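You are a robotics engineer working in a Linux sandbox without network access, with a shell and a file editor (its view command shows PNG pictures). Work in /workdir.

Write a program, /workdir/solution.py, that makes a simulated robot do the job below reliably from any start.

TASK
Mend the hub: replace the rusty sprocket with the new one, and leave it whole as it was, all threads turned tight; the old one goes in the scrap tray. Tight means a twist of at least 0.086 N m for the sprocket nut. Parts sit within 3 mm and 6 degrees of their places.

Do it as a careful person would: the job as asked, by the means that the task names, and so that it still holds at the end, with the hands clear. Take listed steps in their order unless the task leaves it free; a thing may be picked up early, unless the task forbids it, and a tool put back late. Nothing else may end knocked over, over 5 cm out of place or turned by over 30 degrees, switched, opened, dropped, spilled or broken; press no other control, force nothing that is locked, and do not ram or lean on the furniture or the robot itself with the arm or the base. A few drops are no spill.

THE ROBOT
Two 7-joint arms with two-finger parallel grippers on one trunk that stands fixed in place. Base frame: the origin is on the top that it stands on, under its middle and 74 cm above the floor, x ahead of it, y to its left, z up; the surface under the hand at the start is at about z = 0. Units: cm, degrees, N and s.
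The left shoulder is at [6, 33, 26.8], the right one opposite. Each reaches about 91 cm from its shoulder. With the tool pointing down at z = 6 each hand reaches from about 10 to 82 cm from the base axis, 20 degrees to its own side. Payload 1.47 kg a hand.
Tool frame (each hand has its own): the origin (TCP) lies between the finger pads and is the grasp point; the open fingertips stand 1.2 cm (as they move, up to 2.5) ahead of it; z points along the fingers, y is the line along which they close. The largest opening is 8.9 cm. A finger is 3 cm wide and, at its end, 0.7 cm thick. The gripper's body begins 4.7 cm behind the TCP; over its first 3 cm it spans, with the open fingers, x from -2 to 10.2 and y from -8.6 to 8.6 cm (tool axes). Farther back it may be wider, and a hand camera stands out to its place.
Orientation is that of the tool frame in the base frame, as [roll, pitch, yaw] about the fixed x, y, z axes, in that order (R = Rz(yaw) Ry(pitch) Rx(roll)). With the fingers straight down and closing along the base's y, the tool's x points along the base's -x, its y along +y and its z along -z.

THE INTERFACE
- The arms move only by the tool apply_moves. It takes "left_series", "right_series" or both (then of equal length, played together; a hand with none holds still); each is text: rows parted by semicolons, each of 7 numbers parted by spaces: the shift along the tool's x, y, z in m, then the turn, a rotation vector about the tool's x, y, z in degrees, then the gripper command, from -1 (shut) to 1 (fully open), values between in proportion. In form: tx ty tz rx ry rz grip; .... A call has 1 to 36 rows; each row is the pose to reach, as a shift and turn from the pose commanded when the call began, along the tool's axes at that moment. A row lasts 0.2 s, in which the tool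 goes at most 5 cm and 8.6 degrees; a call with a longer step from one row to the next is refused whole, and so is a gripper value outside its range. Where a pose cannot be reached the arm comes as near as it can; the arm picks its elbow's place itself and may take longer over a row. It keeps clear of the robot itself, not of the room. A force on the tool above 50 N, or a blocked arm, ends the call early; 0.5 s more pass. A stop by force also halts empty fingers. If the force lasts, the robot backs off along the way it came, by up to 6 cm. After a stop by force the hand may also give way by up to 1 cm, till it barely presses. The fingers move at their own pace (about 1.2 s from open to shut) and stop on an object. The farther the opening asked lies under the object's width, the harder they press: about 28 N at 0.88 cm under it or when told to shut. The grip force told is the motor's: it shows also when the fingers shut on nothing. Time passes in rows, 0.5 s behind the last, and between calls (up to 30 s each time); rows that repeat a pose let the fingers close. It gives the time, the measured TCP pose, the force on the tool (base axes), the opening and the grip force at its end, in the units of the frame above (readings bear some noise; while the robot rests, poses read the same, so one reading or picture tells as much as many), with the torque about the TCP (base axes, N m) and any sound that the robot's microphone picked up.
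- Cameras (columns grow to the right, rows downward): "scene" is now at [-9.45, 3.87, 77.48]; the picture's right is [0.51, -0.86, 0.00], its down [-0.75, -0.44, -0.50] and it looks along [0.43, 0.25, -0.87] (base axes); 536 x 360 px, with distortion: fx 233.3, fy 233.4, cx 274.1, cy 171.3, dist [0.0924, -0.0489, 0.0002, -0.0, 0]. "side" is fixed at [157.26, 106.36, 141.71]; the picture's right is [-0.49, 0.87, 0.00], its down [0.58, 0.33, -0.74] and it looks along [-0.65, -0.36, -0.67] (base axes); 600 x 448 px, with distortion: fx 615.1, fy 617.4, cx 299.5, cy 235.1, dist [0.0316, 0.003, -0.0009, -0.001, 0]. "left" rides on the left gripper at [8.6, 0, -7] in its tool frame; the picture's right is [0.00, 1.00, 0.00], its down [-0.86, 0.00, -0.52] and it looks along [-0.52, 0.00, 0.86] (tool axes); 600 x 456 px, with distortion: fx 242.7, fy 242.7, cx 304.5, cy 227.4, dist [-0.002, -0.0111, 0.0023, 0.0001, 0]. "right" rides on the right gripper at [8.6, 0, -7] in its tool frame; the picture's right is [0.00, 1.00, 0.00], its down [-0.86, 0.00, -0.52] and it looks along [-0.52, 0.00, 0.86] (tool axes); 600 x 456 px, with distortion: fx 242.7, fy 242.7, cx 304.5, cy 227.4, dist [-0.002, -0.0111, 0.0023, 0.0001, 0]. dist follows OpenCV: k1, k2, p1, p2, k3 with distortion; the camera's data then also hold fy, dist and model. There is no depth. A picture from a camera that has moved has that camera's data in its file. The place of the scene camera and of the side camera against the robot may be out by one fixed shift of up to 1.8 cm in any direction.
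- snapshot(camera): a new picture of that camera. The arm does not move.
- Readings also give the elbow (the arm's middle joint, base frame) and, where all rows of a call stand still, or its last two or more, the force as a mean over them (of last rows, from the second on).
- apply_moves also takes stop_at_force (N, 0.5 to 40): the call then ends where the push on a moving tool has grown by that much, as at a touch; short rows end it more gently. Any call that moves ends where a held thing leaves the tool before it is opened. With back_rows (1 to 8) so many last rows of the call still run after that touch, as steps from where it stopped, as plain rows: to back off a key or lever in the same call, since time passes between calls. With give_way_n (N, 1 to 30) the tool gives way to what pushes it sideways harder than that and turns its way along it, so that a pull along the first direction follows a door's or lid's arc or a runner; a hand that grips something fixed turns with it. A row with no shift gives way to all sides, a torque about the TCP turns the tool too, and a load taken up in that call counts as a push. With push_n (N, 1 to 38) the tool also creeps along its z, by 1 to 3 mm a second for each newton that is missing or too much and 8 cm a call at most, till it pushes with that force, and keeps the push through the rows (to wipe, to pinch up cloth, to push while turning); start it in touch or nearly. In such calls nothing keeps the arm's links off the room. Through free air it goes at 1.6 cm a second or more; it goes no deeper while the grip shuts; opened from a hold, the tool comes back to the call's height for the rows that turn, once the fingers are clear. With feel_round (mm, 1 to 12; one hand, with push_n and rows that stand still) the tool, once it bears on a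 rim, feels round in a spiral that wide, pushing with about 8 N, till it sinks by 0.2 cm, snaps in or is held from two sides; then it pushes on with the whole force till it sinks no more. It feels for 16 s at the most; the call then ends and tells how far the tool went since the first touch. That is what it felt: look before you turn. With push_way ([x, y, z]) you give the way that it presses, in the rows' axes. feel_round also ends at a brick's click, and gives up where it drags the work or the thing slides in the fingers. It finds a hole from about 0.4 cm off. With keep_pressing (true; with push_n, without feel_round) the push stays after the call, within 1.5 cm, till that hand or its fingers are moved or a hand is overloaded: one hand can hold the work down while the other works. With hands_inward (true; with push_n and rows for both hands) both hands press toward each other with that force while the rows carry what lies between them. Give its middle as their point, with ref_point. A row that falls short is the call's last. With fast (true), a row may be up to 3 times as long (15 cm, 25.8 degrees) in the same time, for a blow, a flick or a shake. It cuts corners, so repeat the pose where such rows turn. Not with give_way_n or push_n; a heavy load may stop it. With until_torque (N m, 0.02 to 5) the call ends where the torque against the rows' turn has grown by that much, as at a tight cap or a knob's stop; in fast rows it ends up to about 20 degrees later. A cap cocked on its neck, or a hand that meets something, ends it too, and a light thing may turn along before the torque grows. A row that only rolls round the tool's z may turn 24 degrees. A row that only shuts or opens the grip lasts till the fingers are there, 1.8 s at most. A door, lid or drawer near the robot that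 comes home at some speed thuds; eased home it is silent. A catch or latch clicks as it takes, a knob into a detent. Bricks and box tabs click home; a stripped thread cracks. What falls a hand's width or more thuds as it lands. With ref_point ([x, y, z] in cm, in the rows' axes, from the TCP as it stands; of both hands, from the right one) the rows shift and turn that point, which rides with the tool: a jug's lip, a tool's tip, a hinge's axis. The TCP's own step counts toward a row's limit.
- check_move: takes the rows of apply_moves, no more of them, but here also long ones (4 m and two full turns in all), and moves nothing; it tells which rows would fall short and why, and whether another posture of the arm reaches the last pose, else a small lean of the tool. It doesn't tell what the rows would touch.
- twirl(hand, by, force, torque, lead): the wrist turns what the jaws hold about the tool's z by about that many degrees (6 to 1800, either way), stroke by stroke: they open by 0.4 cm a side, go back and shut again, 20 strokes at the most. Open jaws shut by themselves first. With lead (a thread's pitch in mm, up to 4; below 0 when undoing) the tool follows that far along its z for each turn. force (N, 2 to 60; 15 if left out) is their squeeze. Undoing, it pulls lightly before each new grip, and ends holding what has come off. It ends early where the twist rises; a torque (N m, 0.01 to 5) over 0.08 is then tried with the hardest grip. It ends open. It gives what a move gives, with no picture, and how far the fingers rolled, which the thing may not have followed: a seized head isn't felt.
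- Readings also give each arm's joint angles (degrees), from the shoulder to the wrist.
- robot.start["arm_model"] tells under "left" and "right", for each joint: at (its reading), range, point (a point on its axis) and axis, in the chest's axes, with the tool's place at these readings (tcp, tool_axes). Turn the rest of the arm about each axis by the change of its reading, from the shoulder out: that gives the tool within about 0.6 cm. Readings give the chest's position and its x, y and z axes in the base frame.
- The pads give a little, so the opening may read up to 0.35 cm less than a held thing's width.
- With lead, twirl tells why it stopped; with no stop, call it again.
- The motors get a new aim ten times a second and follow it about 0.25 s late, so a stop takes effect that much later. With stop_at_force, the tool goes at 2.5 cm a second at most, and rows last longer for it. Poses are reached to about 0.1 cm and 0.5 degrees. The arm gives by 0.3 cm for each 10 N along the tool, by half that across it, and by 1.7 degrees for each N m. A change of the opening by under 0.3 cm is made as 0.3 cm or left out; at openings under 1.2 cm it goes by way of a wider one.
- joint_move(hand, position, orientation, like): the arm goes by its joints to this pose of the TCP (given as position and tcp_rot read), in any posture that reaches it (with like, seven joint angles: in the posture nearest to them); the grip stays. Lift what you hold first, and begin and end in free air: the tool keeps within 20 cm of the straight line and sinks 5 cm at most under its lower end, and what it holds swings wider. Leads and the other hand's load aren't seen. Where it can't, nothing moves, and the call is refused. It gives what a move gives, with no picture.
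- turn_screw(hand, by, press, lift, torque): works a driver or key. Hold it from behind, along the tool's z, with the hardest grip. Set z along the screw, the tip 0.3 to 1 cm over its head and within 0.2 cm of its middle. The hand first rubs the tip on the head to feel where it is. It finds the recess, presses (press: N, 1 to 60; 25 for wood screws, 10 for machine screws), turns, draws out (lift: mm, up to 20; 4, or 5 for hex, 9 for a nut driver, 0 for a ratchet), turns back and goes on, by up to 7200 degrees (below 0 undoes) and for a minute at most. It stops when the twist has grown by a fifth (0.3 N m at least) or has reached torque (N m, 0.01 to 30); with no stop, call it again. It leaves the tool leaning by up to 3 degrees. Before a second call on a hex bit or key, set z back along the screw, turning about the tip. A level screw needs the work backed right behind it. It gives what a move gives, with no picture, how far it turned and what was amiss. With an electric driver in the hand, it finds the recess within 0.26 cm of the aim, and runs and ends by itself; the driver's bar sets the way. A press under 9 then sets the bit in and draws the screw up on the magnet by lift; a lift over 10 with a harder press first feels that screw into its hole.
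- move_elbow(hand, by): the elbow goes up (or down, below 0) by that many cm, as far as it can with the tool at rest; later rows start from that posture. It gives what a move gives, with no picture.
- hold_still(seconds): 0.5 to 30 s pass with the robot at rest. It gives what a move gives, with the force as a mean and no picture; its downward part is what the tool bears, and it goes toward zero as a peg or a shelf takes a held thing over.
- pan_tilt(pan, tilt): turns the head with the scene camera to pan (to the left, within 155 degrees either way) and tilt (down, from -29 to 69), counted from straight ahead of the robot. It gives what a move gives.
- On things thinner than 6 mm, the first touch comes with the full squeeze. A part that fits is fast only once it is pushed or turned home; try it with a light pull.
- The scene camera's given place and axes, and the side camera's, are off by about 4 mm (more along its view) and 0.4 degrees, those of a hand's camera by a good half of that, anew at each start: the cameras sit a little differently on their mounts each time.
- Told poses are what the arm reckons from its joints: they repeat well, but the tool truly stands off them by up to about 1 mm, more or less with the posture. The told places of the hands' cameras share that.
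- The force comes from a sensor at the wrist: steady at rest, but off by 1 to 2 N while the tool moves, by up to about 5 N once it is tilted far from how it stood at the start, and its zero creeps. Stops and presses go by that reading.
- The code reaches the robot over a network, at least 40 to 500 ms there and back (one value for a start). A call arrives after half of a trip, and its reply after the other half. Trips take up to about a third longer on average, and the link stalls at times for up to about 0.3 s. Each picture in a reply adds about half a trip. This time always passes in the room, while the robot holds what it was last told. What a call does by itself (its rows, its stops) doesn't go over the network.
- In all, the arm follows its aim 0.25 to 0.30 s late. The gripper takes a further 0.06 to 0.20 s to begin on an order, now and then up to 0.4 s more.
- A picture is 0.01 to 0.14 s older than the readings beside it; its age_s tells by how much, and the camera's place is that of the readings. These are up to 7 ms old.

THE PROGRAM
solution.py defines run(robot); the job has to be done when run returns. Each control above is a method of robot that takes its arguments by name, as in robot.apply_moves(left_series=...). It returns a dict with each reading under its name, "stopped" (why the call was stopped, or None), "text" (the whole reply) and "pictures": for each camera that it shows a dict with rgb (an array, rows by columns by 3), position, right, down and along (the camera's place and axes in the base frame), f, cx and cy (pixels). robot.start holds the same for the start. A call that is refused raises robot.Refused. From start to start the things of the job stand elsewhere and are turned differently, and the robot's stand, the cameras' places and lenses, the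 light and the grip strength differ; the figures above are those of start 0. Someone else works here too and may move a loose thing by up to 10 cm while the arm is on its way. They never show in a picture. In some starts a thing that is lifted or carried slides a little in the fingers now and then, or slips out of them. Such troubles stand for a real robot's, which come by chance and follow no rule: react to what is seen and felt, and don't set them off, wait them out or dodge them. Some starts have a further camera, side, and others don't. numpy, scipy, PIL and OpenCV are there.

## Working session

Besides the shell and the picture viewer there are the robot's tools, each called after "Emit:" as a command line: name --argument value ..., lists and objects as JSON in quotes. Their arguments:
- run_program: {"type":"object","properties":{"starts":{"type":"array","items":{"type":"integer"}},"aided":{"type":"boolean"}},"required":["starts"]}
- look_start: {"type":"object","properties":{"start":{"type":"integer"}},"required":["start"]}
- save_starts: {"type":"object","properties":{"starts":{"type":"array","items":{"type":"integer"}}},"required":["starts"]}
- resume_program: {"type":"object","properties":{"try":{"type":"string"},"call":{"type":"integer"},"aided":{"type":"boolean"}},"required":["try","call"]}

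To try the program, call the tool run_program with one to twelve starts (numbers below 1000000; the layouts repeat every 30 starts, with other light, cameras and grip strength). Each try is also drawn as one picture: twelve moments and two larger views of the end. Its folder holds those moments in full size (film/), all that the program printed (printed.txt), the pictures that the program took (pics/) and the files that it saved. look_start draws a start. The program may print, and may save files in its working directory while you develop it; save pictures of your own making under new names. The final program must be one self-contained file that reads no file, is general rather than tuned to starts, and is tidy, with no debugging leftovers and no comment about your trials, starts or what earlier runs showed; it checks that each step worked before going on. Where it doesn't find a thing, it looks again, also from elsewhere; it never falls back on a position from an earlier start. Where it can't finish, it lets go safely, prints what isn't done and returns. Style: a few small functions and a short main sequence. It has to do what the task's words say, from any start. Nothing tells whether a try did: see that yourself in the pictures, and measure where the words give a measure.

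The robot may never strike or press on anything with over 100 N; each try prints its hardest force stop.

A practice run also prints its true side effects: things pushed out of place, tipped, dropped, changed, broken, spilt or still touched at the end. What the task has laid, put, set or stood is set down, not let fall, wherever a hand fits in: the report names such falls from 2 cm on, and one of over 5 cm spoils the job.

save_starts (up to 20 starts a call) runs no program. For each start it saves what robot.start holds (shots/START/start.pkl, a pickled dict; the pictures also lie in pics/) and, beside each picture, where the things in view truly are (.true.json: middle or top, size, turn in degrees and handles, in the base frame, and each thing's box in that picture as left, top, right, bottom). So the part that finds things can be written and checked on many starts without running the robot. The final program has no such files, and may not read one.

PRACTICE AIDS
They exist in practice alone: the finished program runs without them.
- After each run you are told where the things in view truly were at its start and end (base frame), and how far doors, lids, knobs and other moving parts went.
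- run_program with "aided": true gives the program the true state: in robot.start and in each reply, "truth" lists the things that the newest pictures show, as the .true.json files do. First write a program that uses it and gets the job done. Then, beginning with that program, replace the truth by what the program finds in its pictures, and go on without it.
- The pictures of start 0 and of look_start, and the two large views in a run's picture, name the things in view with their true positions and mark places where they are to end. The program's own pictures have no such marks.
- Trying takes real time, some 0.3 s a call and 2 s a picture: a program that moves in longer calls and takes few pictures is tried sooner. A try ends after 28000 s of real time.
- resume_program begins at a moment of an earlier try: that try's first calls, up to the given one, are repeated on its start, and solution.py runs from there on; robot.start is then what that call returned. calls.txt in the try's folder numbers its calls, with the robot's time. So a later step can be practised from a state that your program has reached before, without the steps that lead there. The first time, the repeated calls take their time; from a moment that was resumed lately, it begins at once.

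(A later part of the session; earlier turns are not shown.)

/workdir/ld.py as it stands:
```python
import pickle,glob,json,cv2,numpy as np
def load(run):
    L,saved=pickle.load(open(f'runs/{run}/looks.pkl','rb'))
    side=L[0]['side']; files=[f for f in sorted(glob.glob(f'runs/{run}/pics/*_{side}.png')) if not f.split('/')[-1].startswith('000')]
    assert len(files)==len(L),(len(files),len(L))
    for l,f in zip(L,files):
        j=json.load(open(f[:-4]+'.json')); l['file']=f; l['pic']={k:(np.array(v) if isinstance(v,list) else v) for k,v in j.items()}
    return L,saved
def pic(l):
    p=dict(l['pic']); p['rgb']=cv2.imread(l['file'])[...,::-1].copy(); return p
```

View /workdir/pics/leaf.png

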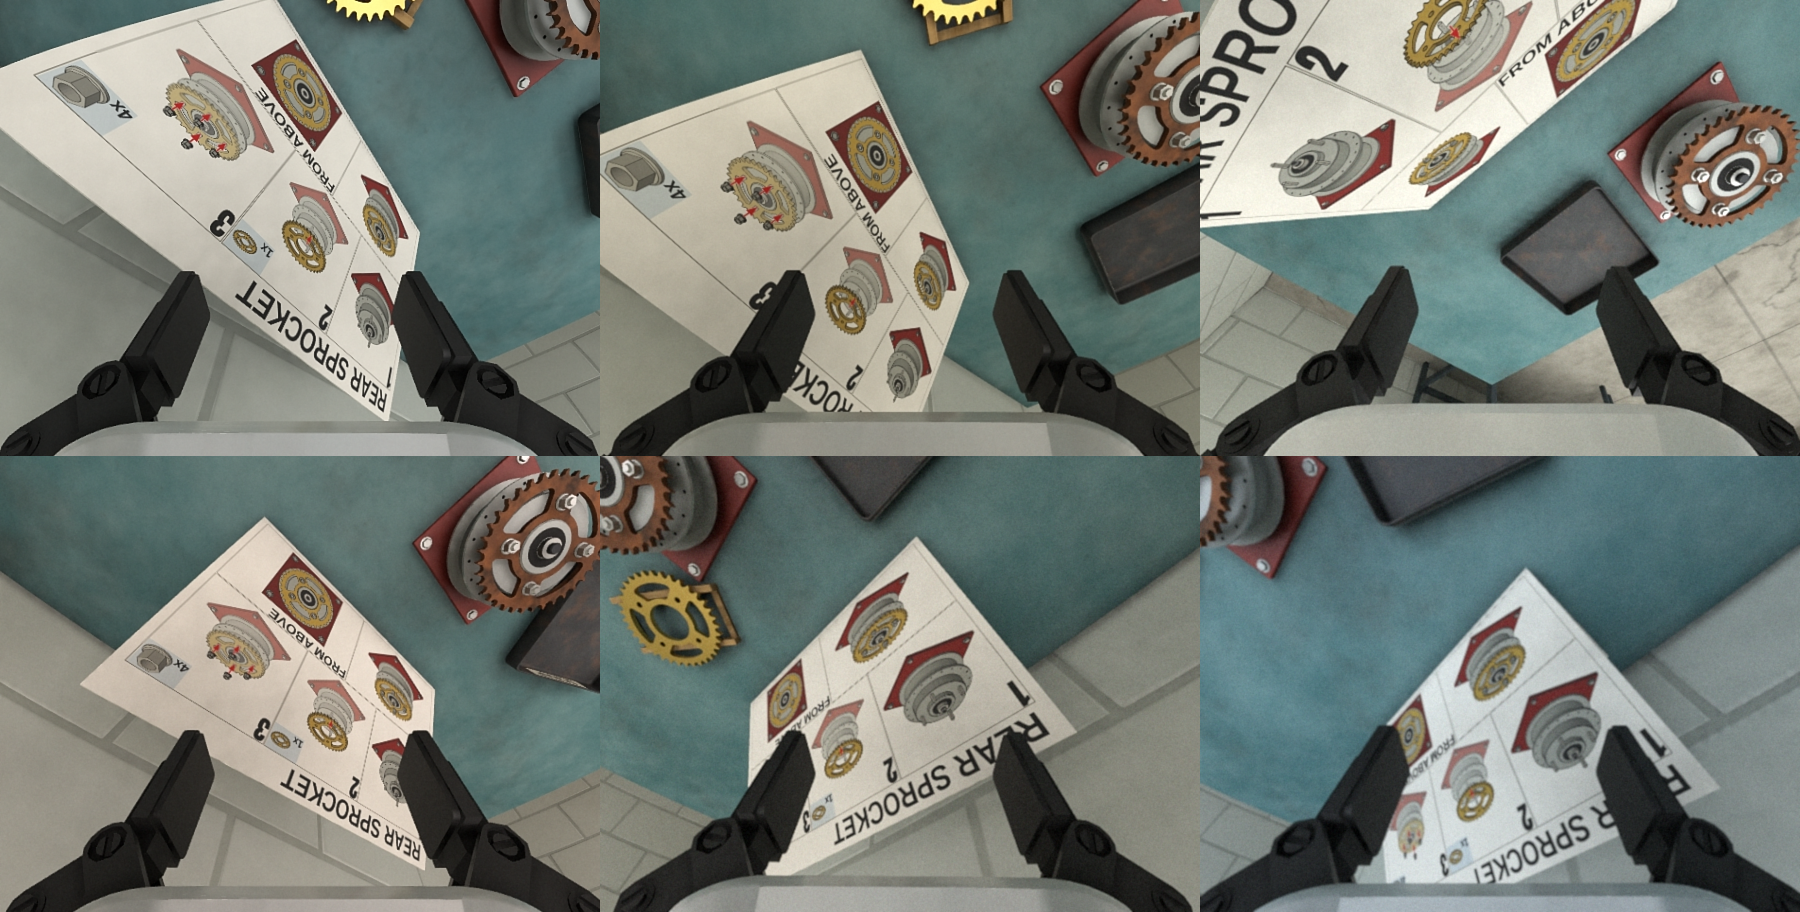

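```bash
cd /workdir && for s in 2 6 15; do echo == $s; grep -n -A9 "LOST" runs/014_start$s/log.txt | grep -v "settle\|rest" | cut -c1-150 | head -32; grep "left the tool" runs/014_start$s/log.txt | cut -c1-150; grep " spot \| hub " runs/014_start$s/log.txt | cut -c1-90; done; cat runs/014_start2/printed.txt | tail -12 | cut -c1-400
```

```text
== 2
47:244 c97 NUT LOST on the way to the bench [44.35 -56.12 15.97]
48-244 c99    T new sprocket (48.40 -38.90 2.00) -85.00 0
49-244 c99    T sprocket nut (35.30 -32.80 10.00) -45.00 0
50-244 c99    T sprocket nut (39.80 -55.80 0.50) 75.00 0
51-244 c99    T sprocket nut (26.30 -32.80 10.00) -45.00 0
52-244 c99    T sprocket nut (42.60 -53.90 0.50) -147.00 0
53-244 c99    T rusty sprocket (30.80 -32.80 9.20) -45.00 0
--
134:501 c214 OLD LOST
135-501 c216    T new sprocket (48.40 -38.90 2.00) -85.00 0
136-501 c216    T sprocket nut (34.70 -55.70 0.50) -165.00 0
137-501 c216    T sprocket nut (39.80 -55.80 0.50) 75.00 0
138-501 c216    T sprocket nut (41.90 -60.70 0.50) -165.00 0
139-501 c216    T sprocket nut (42.60 -53.90 0.50) -147.00 0
140-501 c216    T rusty sprocket (23.60 -13.00 2.80) -48.00 16
142-503 c217 OFF AIM [22.48 -9.68 16.35] [22.48 -9.67 16.00 -135.16 0.00 0.00 8.30] -135.00 [73.00 -35.00 -18.10 157.90 -12.20 56.00 19.80] head pan, 
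143-504 c218 OFF AIM [22.44 -9.72 18.34] [22.47 -9.70 18.00 -125.26 0.00 0.00 8.30] -125.30 [74.70 -37.30 -19.00 155.60 -12.90 60.40 11.10] head pan, 
244 c97 stopped stopped in row 15 (right hand): the held thing left the tool; the comm [44.35 -56.12 15.97]
501 c214 stopped stopped in row 8 (right hand): the held thing left the tool; the comma [22.47 -9.70 16.35]
501 c214 OFF AIM [22.47 -9.70 16.35] [22.48 -9.67 16.00 -135.16 0.00 0.00 0.00] -135.10 [73.00 -35.10 -18.20 158.00 -12.20 56.00 19.80] stopped in row
35 c23 hub 0.87 [30.77 -32.78 9.50] 44.95 [-0.12 0.07 0.01 0.02 0.05 0.01] (((30.80 -32.80
 35 c23 spot [39.77 -55.78 0.00] 9.99 14.39 24.70 40.73
 35 c23 spot [44.77 -56.78 0.00] 9.20 18.20 27.78 45.48
 35 c23 spot [41.77 -60.78 0.00] 13.79 14.00 30.08 45.29
 35 c23 spot [34.77 -55.78 0.00] 12.59 12.59 23.35 36.69
== 6
71:365 c144 NUT LOST on the way to the bench [15.00 -10.80 16.03]
72-365 c146    T new sprocket (27.20 2.70 2.00) 156.00 0
73-365 c146    T sprocket nut (14.90 -10.80 13.80) -105.00 0
74-365 c146    T sprocket nut (25.00 -9.80 0.50) 75.00 0
75-365 c146    T sprocket nut (44.40 -23.70 10.00) 135.00 0
76-365 c146    T sprocket nut (19.90 -11.80 0.50) 15.00 0
77-365 c146    T rusty sprocket (39.90 -23.70 9.20) 135.00 0
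79-365 c146    T sprocket nut (15.00 -10.80 13.80) -105.00 0
35 c23 hub 0.87 [39.91 -23.81 9.50] 44.99 [-0.12 0.21 -0.19 -0.07 -0.01 0.02] (((39.90 -23
 35 c23 spot [19.91 -11.81 0.00] 10.19 14.00 23.32 25.35
 35 c23 spot [24.91 -9.81 0.00] 7.00 12.00 20.52 29.92
 35 c23 spot [14.91 -10.81 0.00] 11.59 13.59 28.18 23.91
 35 c23 spot [17.91 -6.81 0.00] 6.59 14.18 27.80 28.77
== 15
227:795 c341 NUT LOST on the way to the bench [29.93 7.73 16.03]
228-795 c343    T new sprocket (30.90 32.80 9.20) -135.00 0
229-795 c343    T sprocket nut (54.90 35.80 0.50) 105.00 0
230-795 c343    T sprocket nut (21.90 1.80 0.50) -75.00 0
231-795 c343    T sprocket nut (36.80 0.80 0.50) 38.00 0
232-795 c343    T sprocket nut (29.90 7.70 0.50) 39.00 0
233-795 c343    T rusty sprocket (46.40 51.80 0.80) -45.00 0
235- 803 c349 nut 1.09 [29.91 7.63 1.00] 42
795 c341 stopped stopped in row 4 (left hand): the held thing left the tool; the comman [29.93 7.73 16.03]
43 c23 hub 0.85 [30.88 32.78 9.50] 45.08 [-0.06 -0.03 -0.15 -0.06 0.04 -0.12] (((30.80 32.
 43 c23 spot [29.88 7.78 0.00] 10.98 14.00 25.02 34.73
 43 c23 spot [54.88 35.78 0.00] 8.39 13.39 24.19 48.96
 43 c23 spot [25.88 4.78 0.00] 9.80 16.18 28.44 34.52
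 43 c23 spot [21.88 1.78 0.00] 9.99 17.38 32.28 35.03
508 c223 OFF AIM [23.44 -12.91 7.13] [23.46 -12.93 6.76 -138.04 -0.00 0.00 8.30] -137.90 [68.40 -24.80 -23.70 168.80 -16.50 34.90 18.20] head pan, tilt: [-17.3, 61.3]
510 c225 OFF AIM [23.47 -12.91 5.75] [23.46 -12.95 5.39 -138.04 -0.00 0.00 8.30] -137.90 [68.70 -21.20 -24.30 169.40 -16.30 30.70 17.80] head pan, tilt: [-17.3, 61.3]
512 c226 OFF AIM [23.39 -12.95 5.78] [23.43 -12.97 5.40 -138.04 -0.00 0.00 8.30] -137.90 [68.40 -21.40 -23.90 169.50 -16.10 30.80 17.80] head pan, tilt: [-17.3, 61.3]
513 c227 OFF AIM [23.46 -12.92 5.73] [23.48 -12.95 5.38 -138.04 -0.00 0.00 8.30] -137.90 [68.20 -21.10 -23.70 169.50 -15.80 30.50 17.50] head pan, tilt: [-17.3, 61.3]
515 c228 OFF AIM [23.44 -12.93 4.58] [23.48 -12.95 4.26 -138.04 -0.00 0.00 8.30] -137.90 [68.70 -17.90 -24.20 169.80 -15.30 27.00 17.10] head pan, tilt: [-17.3, 61.3]
517 c229 OFF AIM [23.49 -12.98 4.61] [23.48 -12.95 4.26 -138.04 -0.00 0.00 0.00] -138.00 [68.40 -17.80 -23.80 169.60 -15.70 27.40 17.60] head pan, tilt: [-17.3, 61.3]
517 c229 OLD not picked
517 c230 MOVED scrap tray (21.10 -6.40 1.80) (18.80 -3.90 1.80)
Not done: the rusty sprocket is not in the tray
519 c232 OFF AIM [23.48 -12.98 4.61] [23.48 -12.95 4.26 -138.04 -0.00 0.00 2.30] -138.00 [68.40 -17.80 -23.70 169.60 -15.80 27.40 17.80] head pan, tilt: [-17.3, 61.3]
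521 c233 OFF AIM [23.43 -13.07 28.31] [23.48 -12.95 28.00 -138.04 -0.00 0.00 2.30] -138.00 [68.50 -45.30 -14.40 144.00 -10.00 80.10 18.00] head pan, tilt: [-17.3, 61.3]
t 521 real 662
```

```bash
cd /workdir && sed -n 64,90p runs/014_start6/log.txt | cut -c1-260; sed -n 140,150p runs/014_start6/calls.txt | cut -c1-250; echo; sed -n 212,228p runs/014_start15/log.txt | cut -c1-200;  sed -n 336,343p runs/014_start15/calls.txt | cut -c1-250; sed -n 94,99p runs/014_start2/calls.txt | cut -c1-250;  sed -n 205,216p runs/014_start2/calls.txt | cut -c1-200
```

```text
  338 c134 undo 7 1.19 [-2.00 3.60 2.90]
   339 c135 stopped stopped in row 4 (right hand): the force on the tool changed by as muc [35.31 -23.74 12.94]
  347 c137 undo 8 1.19 [-2.20 3.30 2.70]
   348 c138 stopped stopped in row 5 (right hand): the force on the tool changed by as muc [35.33 -23.74 13.05]
  356 c140 undo 9 1.19 [0.40 0.40 0.80]
 359 c141 off after 10 1.19 [0.20 -0.10 0.70]
365 c144 stopped stopped in row 1 (right hand): the arm was blocked; the commanded pose [15.00 -10.80 16.03]
365 c144 NUT LOST on the way to the bench [15.00 -10.80 16.03]
365 c146    T new sprocket (27.20 2.70 2.00) 156.00 0
365 c146    T sprocket nut (14.90 -10.80 13.80) -105.00 0
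365 c146    T sprocket nut (25.00 -9.80 0.50) 75.00 0
365 c146    T sprocket nut (44.40 -23.70 10.00) 135.00 0
365 c146    T sprocket nut (19.90 -11.80 0.50) 15.00 0
365 c146    T rusty sprocket (39.90 -23.70 9.20) 135.00 0
365 c146    T sprocket rest (27.20 2.70 0.80) 156.00 0
365 c146    T sprocket nut (15.00 -10.80 13.80) -105.00 0
  372 c150 settle [-0.07 0.12 -2.35]
  374 c151 settle [-0.00 -0.03 -0.06]
 386 c156 flats {0: 1.33, 30: 1.33, 15: 1.39, -15: 1.19}
  389 c157 undo 0 1.19 [0.80 0.00 1.10]
  396 c159 undo 1 1.19 [0.80 0.30 0.70]
  404 c161 undo 2 1.19 [0.70 0.20 0.70]
  411 c163 undo 3 1.19 [0.40 0.20 1.20]
  419 c165 undo 4 1.19 [0.40 0.00 0.70]
  426 c167 undo 5 1.19 [0.50 0.20 0.80]
  434 c169 undo 6 1.19 [-0.10 0.00 1.20]
   436 c170 stopped stopped in row 4 (right hand): the force on the tool changed by as muc [44.40 -23.75 12.76]
140 356.4 s apply_moves
141 359.2 s apply_moves
142 360.2 s apply_moves
143 364.0 s apply_moves
144 365.0 s apply_moves
145 365.0 s snapshot
146 365.1 s snapshot
147 366.1 s apply_moves
148 370.7 s apply_moves
149 371.7 s apply_moves
150 372.5 s apply_moves

 766 c325 nut 1.09 [29.93 7.75 1.00] 42
  768 c326 settle [0.02 -0.03 -1.00]
  770 c327 settle [-0.01 -0.02 0.04]
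   775 c331 face 0.42
 775 c331 picked [0.94 -0.29 1.80] 1.19
   786 c336 face 0.30
786 c336 NUT SLID [0.94 -0.29 1.80] [1.83 0.26 1.80]
786 c338    T new sprocket (30.90 32.80 9.20) -135.00 0
786 c338    T sprocket nut (54.90 35.80 0.50) 105.00 0
786 c338    T sprocket nut (21.90 1.80 0.50) -75.00 0
786 c338    T sprocket nut (36.80 0.80 0.50) 38.00 0
786 c338    T sprocket nut (30.80 37.20 12.70) -140.00 0
786 c338    T rusty sprocket (46.40 51.80 0.80) -45.00 0
786 c338    T sprocket rest (16.60 19.30 0.80) -119.00 0
795 c341 stopped stopped in row 4 (left hand): the held thing left the tool; the comman [29.93 7.73 16.03]
795 c341 NUT LOST on the way to the bench [29.93 7.73 16.03]
795 c343    T new sprocket (30.90 32.80 9.20) -135.00 0
336 786.4 s snapshot
337 787.0 s snapshot
338 787.5 s snapshot
339 789.0 s apply_moves
340 793.9 s apply_moves
341 795.7 s apply_moves
342 796.1 s snapshot
343 796.6 s snapshot
94 236.8 s apply_moves
95 239.7 s apply_moves
96 240.6 s apply_moves
97 244.1 s apply_moves
98 244.2 s snapshot
99 244.2 s snapshot
205 486.9 s apply_moves
206 486.9 s snapshot
207 489.2 s apply_moves
208 489.3 s snapshot
209 491.1 s apply_moves
210 492.9 s apply_moves
211 494.9 s apply_moves
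212 497.5 s apply_moves
213 498.5 s apply_moves
214 501.1 s apply_moves
215 501.1 s snapshot
216 501.2 s snapshot
```

```bash
cd /workdir && grep -v "settle\|undo \|stopped in\|flats\|rest" runs/014_start15/log.txt | cut -c1-150 | sed -n 7,62p; python - <<'E'
from ld import *
L,S=load('014_start15')
last=None
for l in L:
    n=sorted([tuple(t['centre']) for t in l['truth'] if t['name']=='sprocket nut' and t['centre'][2]<1])
    if n!=last: print(l['n'],l['who'][-2:],l['tcp'].round(1),n)
    last=n
E
```

```text
 152 c55 off after 9 1.19 [-0.10 0.30 0.00]
   162 c60 face 0.35
  162 c60 in hand [0.97 -0.30 1.80]
  167 c62 set down at [29.96 7.78 2.85]
 270 c93 off after 9 1.19 [0.00 0.10 0.20]
   277 c97 face 0.33
  277 c97 in hand [0.88 -0.28 1.80]
  283 c99 set down at [54.98 35.83 2.79]
 387 c131 off after 9 1.19 [-0.20 0.30 0.00]
   397 c136 face 0.52
  397 c136 in hand [0.83 -0.30 1.80]
  402 c138 set down at [25.99 4.78 2.73]
 517 c175 off after 10 1.19 [0.30 0.00 -0.10]
   527 c180 face 0.47
  527 c180 in hand [0.92 -0.28 1.80]
  532 c182 set down at [21.98 1.75 2.75]
  541 c188 locate 0.65 0.90 [30.86 32.79 9.48] 0.45
  544 c190 locate 0.71 0.91 [30.87 32.79 9.52] 0.90
 554 c194 gripped 7.40 [1.40 -0.30 -0.10]
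 563 c199 tray 0.93 [46.38 51.78 2.50]
  563 c200 held 0 0.86 [0.14 0.04 1.18] 9.84
  563 c200 level [-0.12 -0.59 -4.37] [7.09 -6.75 0.00] 0
  567 c202 held 0 0.86 [0.12 0.06 1.18] 0.23
  567 c202 level [-0.03 -0.03 -0.04] [-0.01 -0.23 0.00] 0
  569 c204 held 0 0.89 [0.13 0.07 1.20] 0.13
  569 c204 level [-0.01 -0.01 -0.02] [0.06 -0.11 0.00] 0
 575 c205 in tray at [46.10 51.56 2.47]
  578 c208 locate 0.76 1.00 [46.40 51.81 1.05] 1.26
578 c208 old [46.40 51.81 1.05] (((46.40 51.80 0.80) -45.00 0))
  585 c212 locate 0.66 1.00 [16.45 19.11 2.34] 0.47
  588 c214 locate 0.60 0.99 [16.50 19.05 2.33] 0.25
600 c220 OFF AIM [16.53 19.09 4.30] [16.47 19.04 3.60 -209.20 5.23 3.93 8.30] 151.10 [37.60 -37.70 24.90 181.00 22.60 43.10 10.00] head pan, tilt: [59
602 c221 OFF AIM [16.77 18.68 4.88] [16.53 19.09 4.30 -209.20 5.23 3.93 0.00] 150.90 [37.80 -39.20 24.60 180.50 22.40 44.20 10.10] head pan, tilt: [59
 602 c221 gripped 0.00 [0.60 0.30 14.50]
602 c221 NEW not picked
602 c223    T new sprocket (18.10 21.80 2.00) -117.00 0
602 c223    T sprocket nut (54.90 35.80 0.50) 105.00 0
602 c223    T sprocket nut (21.90 1.80 0.50) -75.00 0
602 c223    T rusty sprocket (46.40 51.80 0.80) -45.00 0
602 c223    T sprocket nut (29.90 7.80 0.50) 45.00 0
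602 c223    T sprocket nut (25.90 4.80 0.50) 45.00 0
608 c225 OFF AIM [16.28 19.54 17.38] [16.55 19.11 18.00 -232.78 0.00 0.00 8.30] 127.30 [41.00 -71.30 10.60 172.10 10.20 78.90 -10.20] head pan, tilt: 
  608 c226 locate 0.66 1.00 [18.11 21.71 2.32] 0.45
  611 c228 locate 0.63 1.00 [18.12 21.71 2.33] 0.22
  613 c230 locate 0.58 0.98 [18.12 21.67 2.30] 0.16
626 c236 OFF AIM [18.18 21.73 4.08] [18.10 21.73 3.63 -206.71 5.86 6.29 8.30] 153.40 [28.10 -37.10 23.80 181.00 20.80 44.60 3.40] head pan, tilt: [59.
 628 c237 gripped 1.24 [-0.40 0.00 0.20]
628 c237 NEW not picked
628 c239    T new sprocket (19.30 24.70 2.00) -120.00 1
628 c239    T sprocket nut (54.90 35.80 0.50) 105.00 0
628 c239    T sprocket nut (21.90 1.80 0.50) -75.00 0
628 c239    T sprocket nut (29.90 7.80 0.50) 45.00 0
628 c239    T sprocket nut (25.90 4.80 0.50) 45.00 0
628 c239    T rusty sprocket (46.40 51.80 0.80) -45.00 0
631 c240 OFF AIM [18.14 21.61 4.13] [18.10 21.73 3.63 -206.71 5.86 6.29 8.30] 153.70 [28.20 -37.30 23.30 181.00 21.10 44.60 3.20] stops so far: 1, the
  633 c242 locate 0.67 1.00 [18.68 22.90 2.34] 0.45
5 ['survey', 'look'] [31. 33. 35.] []
136 ['nut_in_hand', 'look'] [25.9  4.8  5.2] [(29.9, 7.8, 0.5), (54.9, 35.8, 0.5)]
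180 ['nut_in_hand', 'look'] [22.   1.7  5.2] [(25.9, 4.8, 0.5), (29.9, 7.8, 0.5), (54.9, 35.8, 0.5)]
188 ['locate_sprocket', 'look'] [30.9 32.9 18.5] [(21.9, 1.8, 0.5), (25.9, 4.8, 0.5), (29.9, 7.8, 0.5), (54.9, 35.8, 0.5)]
190 ['locate_sprocket', 'look'] [30.9 32.8 13.1] [(21.9, 1.8, 0.5), (54.9, 35.8, 0.5)]
226 ['locate_sprocket', 'look'] [16.3 19.5 17.4] [(21.9, 1.8, 0.5), (25.9, 4.8, 0.5), (29.9, 7.8, 0.5), (54.9, 35.8, 0.5)]
288 ['pick_nut', 'look'] [29.9  7.9  4.8] [(21.9, 1.8, 0.5), (25.9, 4.8, 0.5), (36.8, 0.8, 0.5), (54.9, 35.8, 0.5)]
304 ['nut_in_hand', 'look'] [25.9  4.7  3.4] [(21.9, 1.8, 0.5), (36.8, 0.8, 0.5), (54.9, 35.8, 0.5)]
323 ['find_nut', 'look'] [29.9  7.8 10. ] [(21.9, 1.8, 0.5), (29.9, 7.8, 0.5), (36.8, 0.8, 0.5), (54.9, 35.8, 0.5)]
331 ['nut_in_hand', 'look'] [30.   7.8  3.4] [(21.9, 1.8, 0.5), (36.8, 0.8, 0.5), (54.9, 35.8, 0.5)]
342 ['set_nut_down', 'dbg_truth'] [29.9  7.7 16. ] [(21.9, 1.8, 0.5), (29.9, 7.7, 0.5), (36.8, 0.8, 0.5), (54.9, 35.8, 0.5)]
356 ['nut_in_hand', 'look'] [29.9  7.7  3.4] [(21.9, 1.8, 0.5), (36.8, 0.8, 0.5), (54.9, 35.8, 0.5)]
375 ['find_nut', 'look'] [29.9  7.7 10. ] [(21.9, 1.8, 0.5), (29.8, 7.7, 0.5), (36.8, 0.8, 0.5), (54.9, 35.8, 0.5)]
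387 ['nut_in_hand', 'look'] [29.9  7.6  3.3] [(21.9, 1.8, 0.5), (36.8, 0.8, 0.5), (54.9, 35.8, 0.5)]
406 ['find_nut', 'look'] [29.9  7.7 10. ] [(21.9, 1.8, 0.5), (29.8, 7.8, 0.5), (36.8, 0.8, 0.5), (54.9, 35.8, 0.5)]
414 ['nut_in_hand', 'look'] [29.8  7.7  3.4] [(21.9, 1.8, 0.5), (36.8, 0.8, 0.5), (54.9, 35.8, 0.5)]
```

```bash
cd /workdir && python - <<'E'
from ld import *
L,S=load('014_start0')
sel=[l for l in L if l['n'] in (9,13,220,229,259,243)]
for l in L[:30]: print(l['n'],l['who'][-2],l['tcp'].round(1),end=' | ')
by={l['n']:l for l in L}
ks=[L[1],L[4],by[220],by[229]]+[l for l in L if l['who'][-2]=='find_nut'][:2]
ims=[cv2.imread(l['file']) for l in ks]
cv2.imwrite('pics/m.png',np.vstack([np.hstack(ims[:3]),np.hstack(ims[3:6])]))
E
grep -h "commanded pose" runs/0*/printed.txt | head -3 | cut -c1-400
```

```text
5 survey [31.  33.  34.9] | 7 survey [31.  33.1 35. ] | 9 survey [31. 33. 35.] | 11 survey [31. 33. 35.] | 13 calibrate [30.6 32.9 23. ] | 15 calibrate [28.5 35.1 15.5] | 17 calibrate [32.8 35.2 15.5] | 19 calibrate [32.8 30.8 15.5] | 21 calibrate [28.5 30.9 15.5] | 23 calibrate [30.6 33.  14.5] | 63 nut_in_hand [30.8  8.8  5.2] | 103 nut_in_hand [53.8 34.9  5.2] | 146 nut_in_hand [28.8  3.8  5.2] | 187 nut_in_hand [35.8 11.9  5.2] | 195 locate_sprocket [30.8 32.9 18.4] | 197 locate_sprocket [30.8 32.8 13. ] | 209 scrap_old_sprocket [47.8 53.3 10.9] | 210 sprocket_in_hand [47.8 53.3 10.9] | 212 sprocket_in_hand [47.2 53.2  6.6] | 216 locate_sprocket [47.2 53.3 16.1] | 220 locate_sprocket [17.9 13.5 18. ] | 222 locate_sprocket [17.6 13.2  6. ] | 229 sprocket_in_hand [30.8 32.9 16. ] | 231 sprocket_in_hand [30.8 32.8 13. ] | 233 sprocket_in_hand [30.9 32.8 13. ] | 238 locate_sprocket [30.8 32.8 16. ] | 242 find_nut [30.9  8.8 10. ] | 244 pick_nut [31.   8.6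  4.8] | 254 nut_in_hand [30.9  8.7  3.4] | 259 nut_in_hand [30.8 37.3 15. ] | touch t 10.6 pos [35.36, 32.79, 12.13] rot [180.0, 0.1, 90.0] F [-0.2, 0.1, 0.1] M [0.0, -0.02, 0.01] gap 2.4 gf 0.1 j7 83.5 stop stopped in row 8 (left hand): the force on the tool changed by as much as was asked; the commanded pose now lies on the row's line, as far along as the tool got
    | stopped in row 8 (left hand): the force on the tool changed by as much as was asked; the commanded pose now lies on the row's line, as far along as the tool got
[134] down t 97.3 pos [40.04, 18.03, 2.8] rot [180.0, 0.0, 75.1] F [-0.2, 0.6, 0.3] M [-0.06, -0.03, 0.0] gap 1.2 gf 27.5 j7 107.9 stop stopped in row 10 (left hand): the force on the tool changed by as much as was asked; the commanded pose now lies on the row's line, as far along as the tool got
```

View /workdir/pics/m.png

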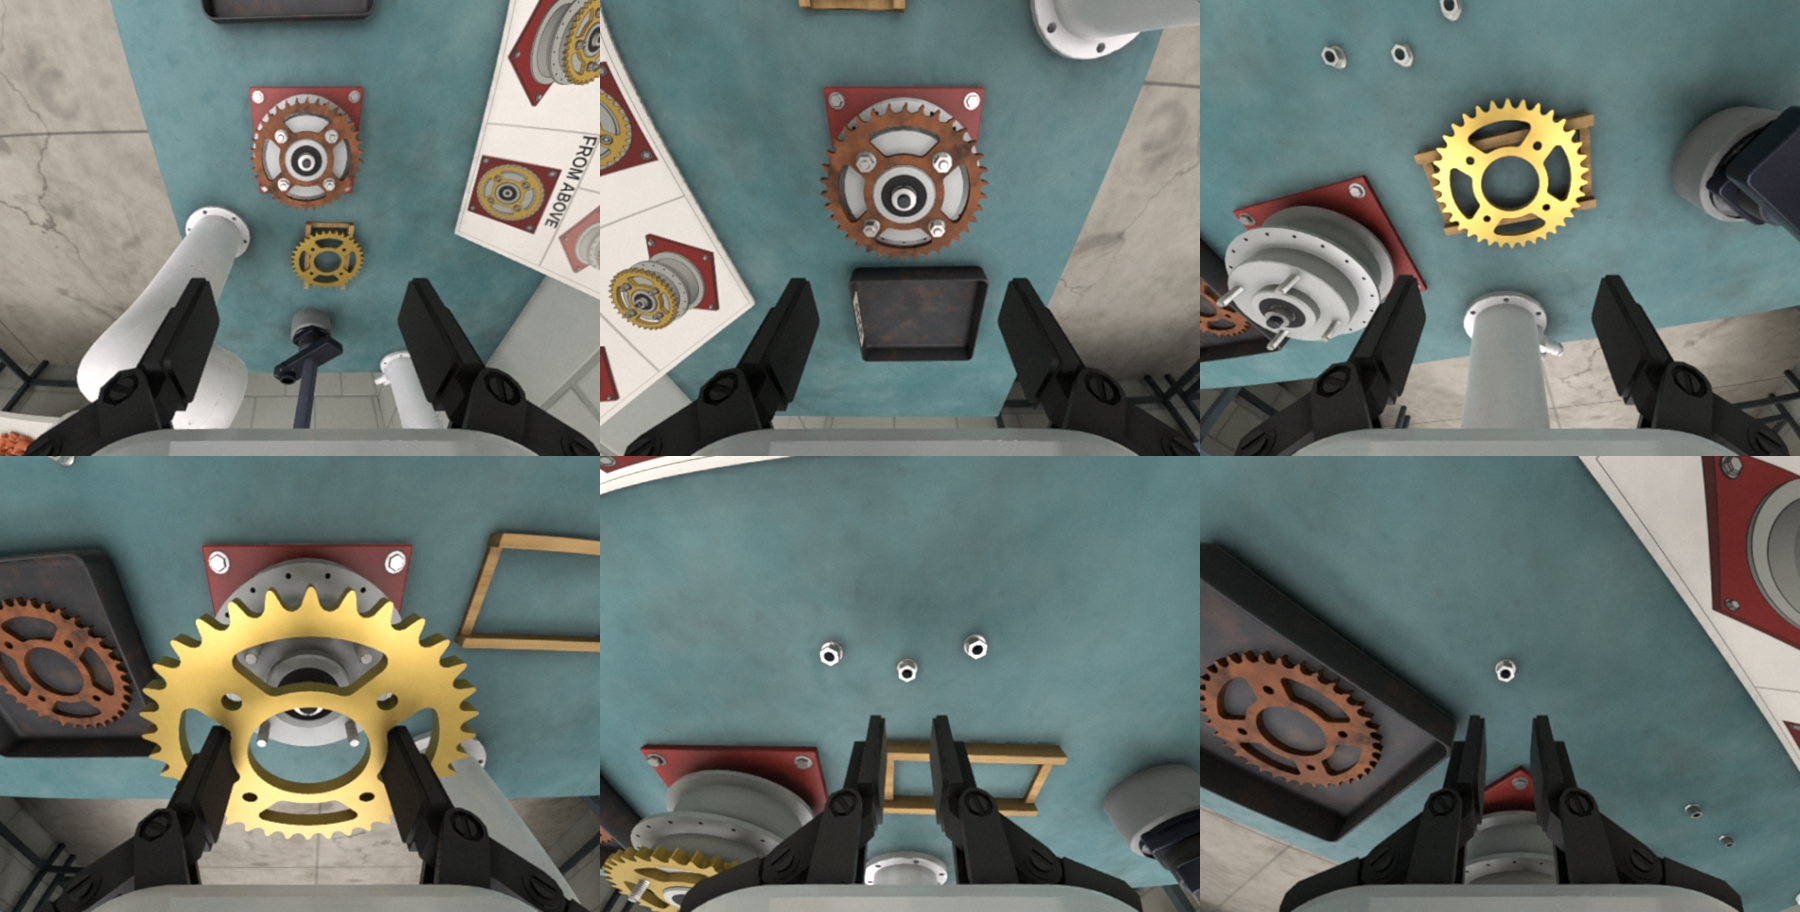

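```bash
cd /workdir && cat runs/015_start15/printed.txt | cut -c1-230 | head -14; cat runs/015_start6/printed.txt | cut -c1-150 | head -20; grep -l twirl ex*.py; grep -h -i "twirl\|twist" runs/00[3-9]*/printed.txt runs/01[0-3]*/printed.txt | cut -c1-260 | head -12
```

```text
start [-43 -21 12 123 4 78 147] [3 28 56]
above [33 -70 14 164 13 86 -16] [-16 46 42]
-209 -10 left hand would fall short: row 2 (row 2: joint 2, 4 at its end (1 is at the shoulder); short by 9.3 cm and 0.0 degrees; another posture of the arm re
-209 0 left hand would fall short: row 2 (row 2: the arm would meet the robot's body; short by 0.5 cm and 0.0 degrees; no clear posture reaches the last pose
-209 5 every row is in reach
-209 10 every row is in reach
-209 15 every row is in reach
-299 -10 left hand would fall short: row 2 (row 2: joint 2, 4 at its end (1 is at the shoulder); short by 9.3 cm and 0.0 degrees; another posture of the arm re
-299 0 left hand would fall short: row 2 (row 2: the arm would meet the robot's body; short by 0.5 cm and 0.0 degrees; another posture of the arm reaches the
-299 5 every row is in reach
-299 10 every row is in reach
-299 15 every row is in reach
side 0 [[0.2, 0.2, 0.4, 0.0, -0.3, 0.2, -0.1, 0.1], [0.2, 0.5, 0.1, 0.2, 0.3, 0.3, 0.2, -0.0]]
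side 0.5 [[0.1, 0.1, -0.0, -0.1, 0.1, -0.1, 0.0, -0.0], [0.1, -0.1, 0.3, 0.5, -0.1, -0.0, 0.3, -0.3]]
start [-65 -23 30 124 12 76 140] [5 -25 55]
roll 135 [-39 -34 39 119 20 89 114] [-2 -22 53]
roll 45 [-18 -28 25 120 11 85 34] [-2 -28 55]
roll -45 [1 -25 11 121 4 84 -50] [-2 -32 56]
roll -135 [17 -24 -2 121 -1 84 -134] [-1 -35 56]
down [-6 -19 21 147 8 51 -7] [1 -31 56]
stroke -135 [-29 -24 43 146 20 54 119] [0 -26 55]
stroke 135 [14 -18 1 147 0 51 -135] [2 -34 56]
stroke -135 [-29 -24 43 146 20 53 119] [0 -26 55]
stroke 135 [13 -18 2 147 1 51 -136] [2 -34 56]
spot [13 -24 55 164 34 36 -24] [-4 -31 55]
hub [7 -18 8 147 3 51 -103] [2 -33 56]
spot [14 -23 54 164 34 36 -24] [-3 -31 55]
hub [6 -18 9 147 4 51 -103] [2 -33 56]
elbow up [6 -18 9 147 4 51 -103] [2 -33 56]
[-0.01 -0.08 -0.04]
jm [15 -18 1 147 0 51 -100] [2 -34 56]
1.0 [-0.01 -0.08 -0.04] t: 50.4
left_position: [24.15, 17.26, 57.94]
left_tcp_rot: [180.0, 0.0, -179.9]
ex2.py
ex9.py
twirl t 108.4 pos [35.36, 32.81, 12.56] rot [-179.3, -0.4, 105.4] F [-0.2, 0.1, -0.3] M [0.0, -0.03, 0.0] gap 2.19 gf 0.0 j7 91.0 stop None
twirl t 169.0 pos [35.4, 32.79, 12.81] rot [-179.0, -0.6, 105.8] F [0.0, 0.2, 0.0] M [-0.03, 0.01, 0.0] gap 2.13 gf 0.0 j7 90.8 stop None
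twirl t 228.8 pos [35.36, 32.82, 13.09] rot [-178.7, -0.8, 106.3] F [0.0, -0.1, -0.6] M [0.01, 0.0, 0.0] gap 1.92 gf 0.1 j7 91.1 stop None
twirl t 248.1 pos [35.38, 32.76, 13.66] rot [179.1, -1.5, -153.3] F [0.2, -0.2, -0.1] M [0.03, 0.03, 0.0] gap 1.2 gf 27.9 j7 172.2 stop it has come off its thread and is still held
[366] twirl 0.12 [[35.29 32.87 12.24] [179.9 -0.2 112.4] F [0.25 0.61 -0.38] M [-0.06 -0.01 -0.02] gap 1.92 0.1 j7 98.0]
    | stopped: the twist at the wrist rose to the torque asked for
[390] twirl 0.20 [[35.32 32.81 12.2] [-179.8 0.3 -67.7] F [0.25 0.43 -0.1] M [-0.05 0.02 -0.01] gap 1.92 0.1 j7 -62.2]
[429] twirl 0.30 [[35.31 32.89 12.25] [180.0 0.1 -67.5] F [0.07 0.47 -0.26] M [-0.02 -0.03 -0.02] gap 1.92 0.1 j7 -54.6]
[462] twirl 0.60 [[35.3 32.93 12.19] [179.8 0.3 -67.5] F [0.03 0.42 -0.3] M [-0.07 -0.07 -0.02] gap 1.92 0.0 j7 -54.9]
```

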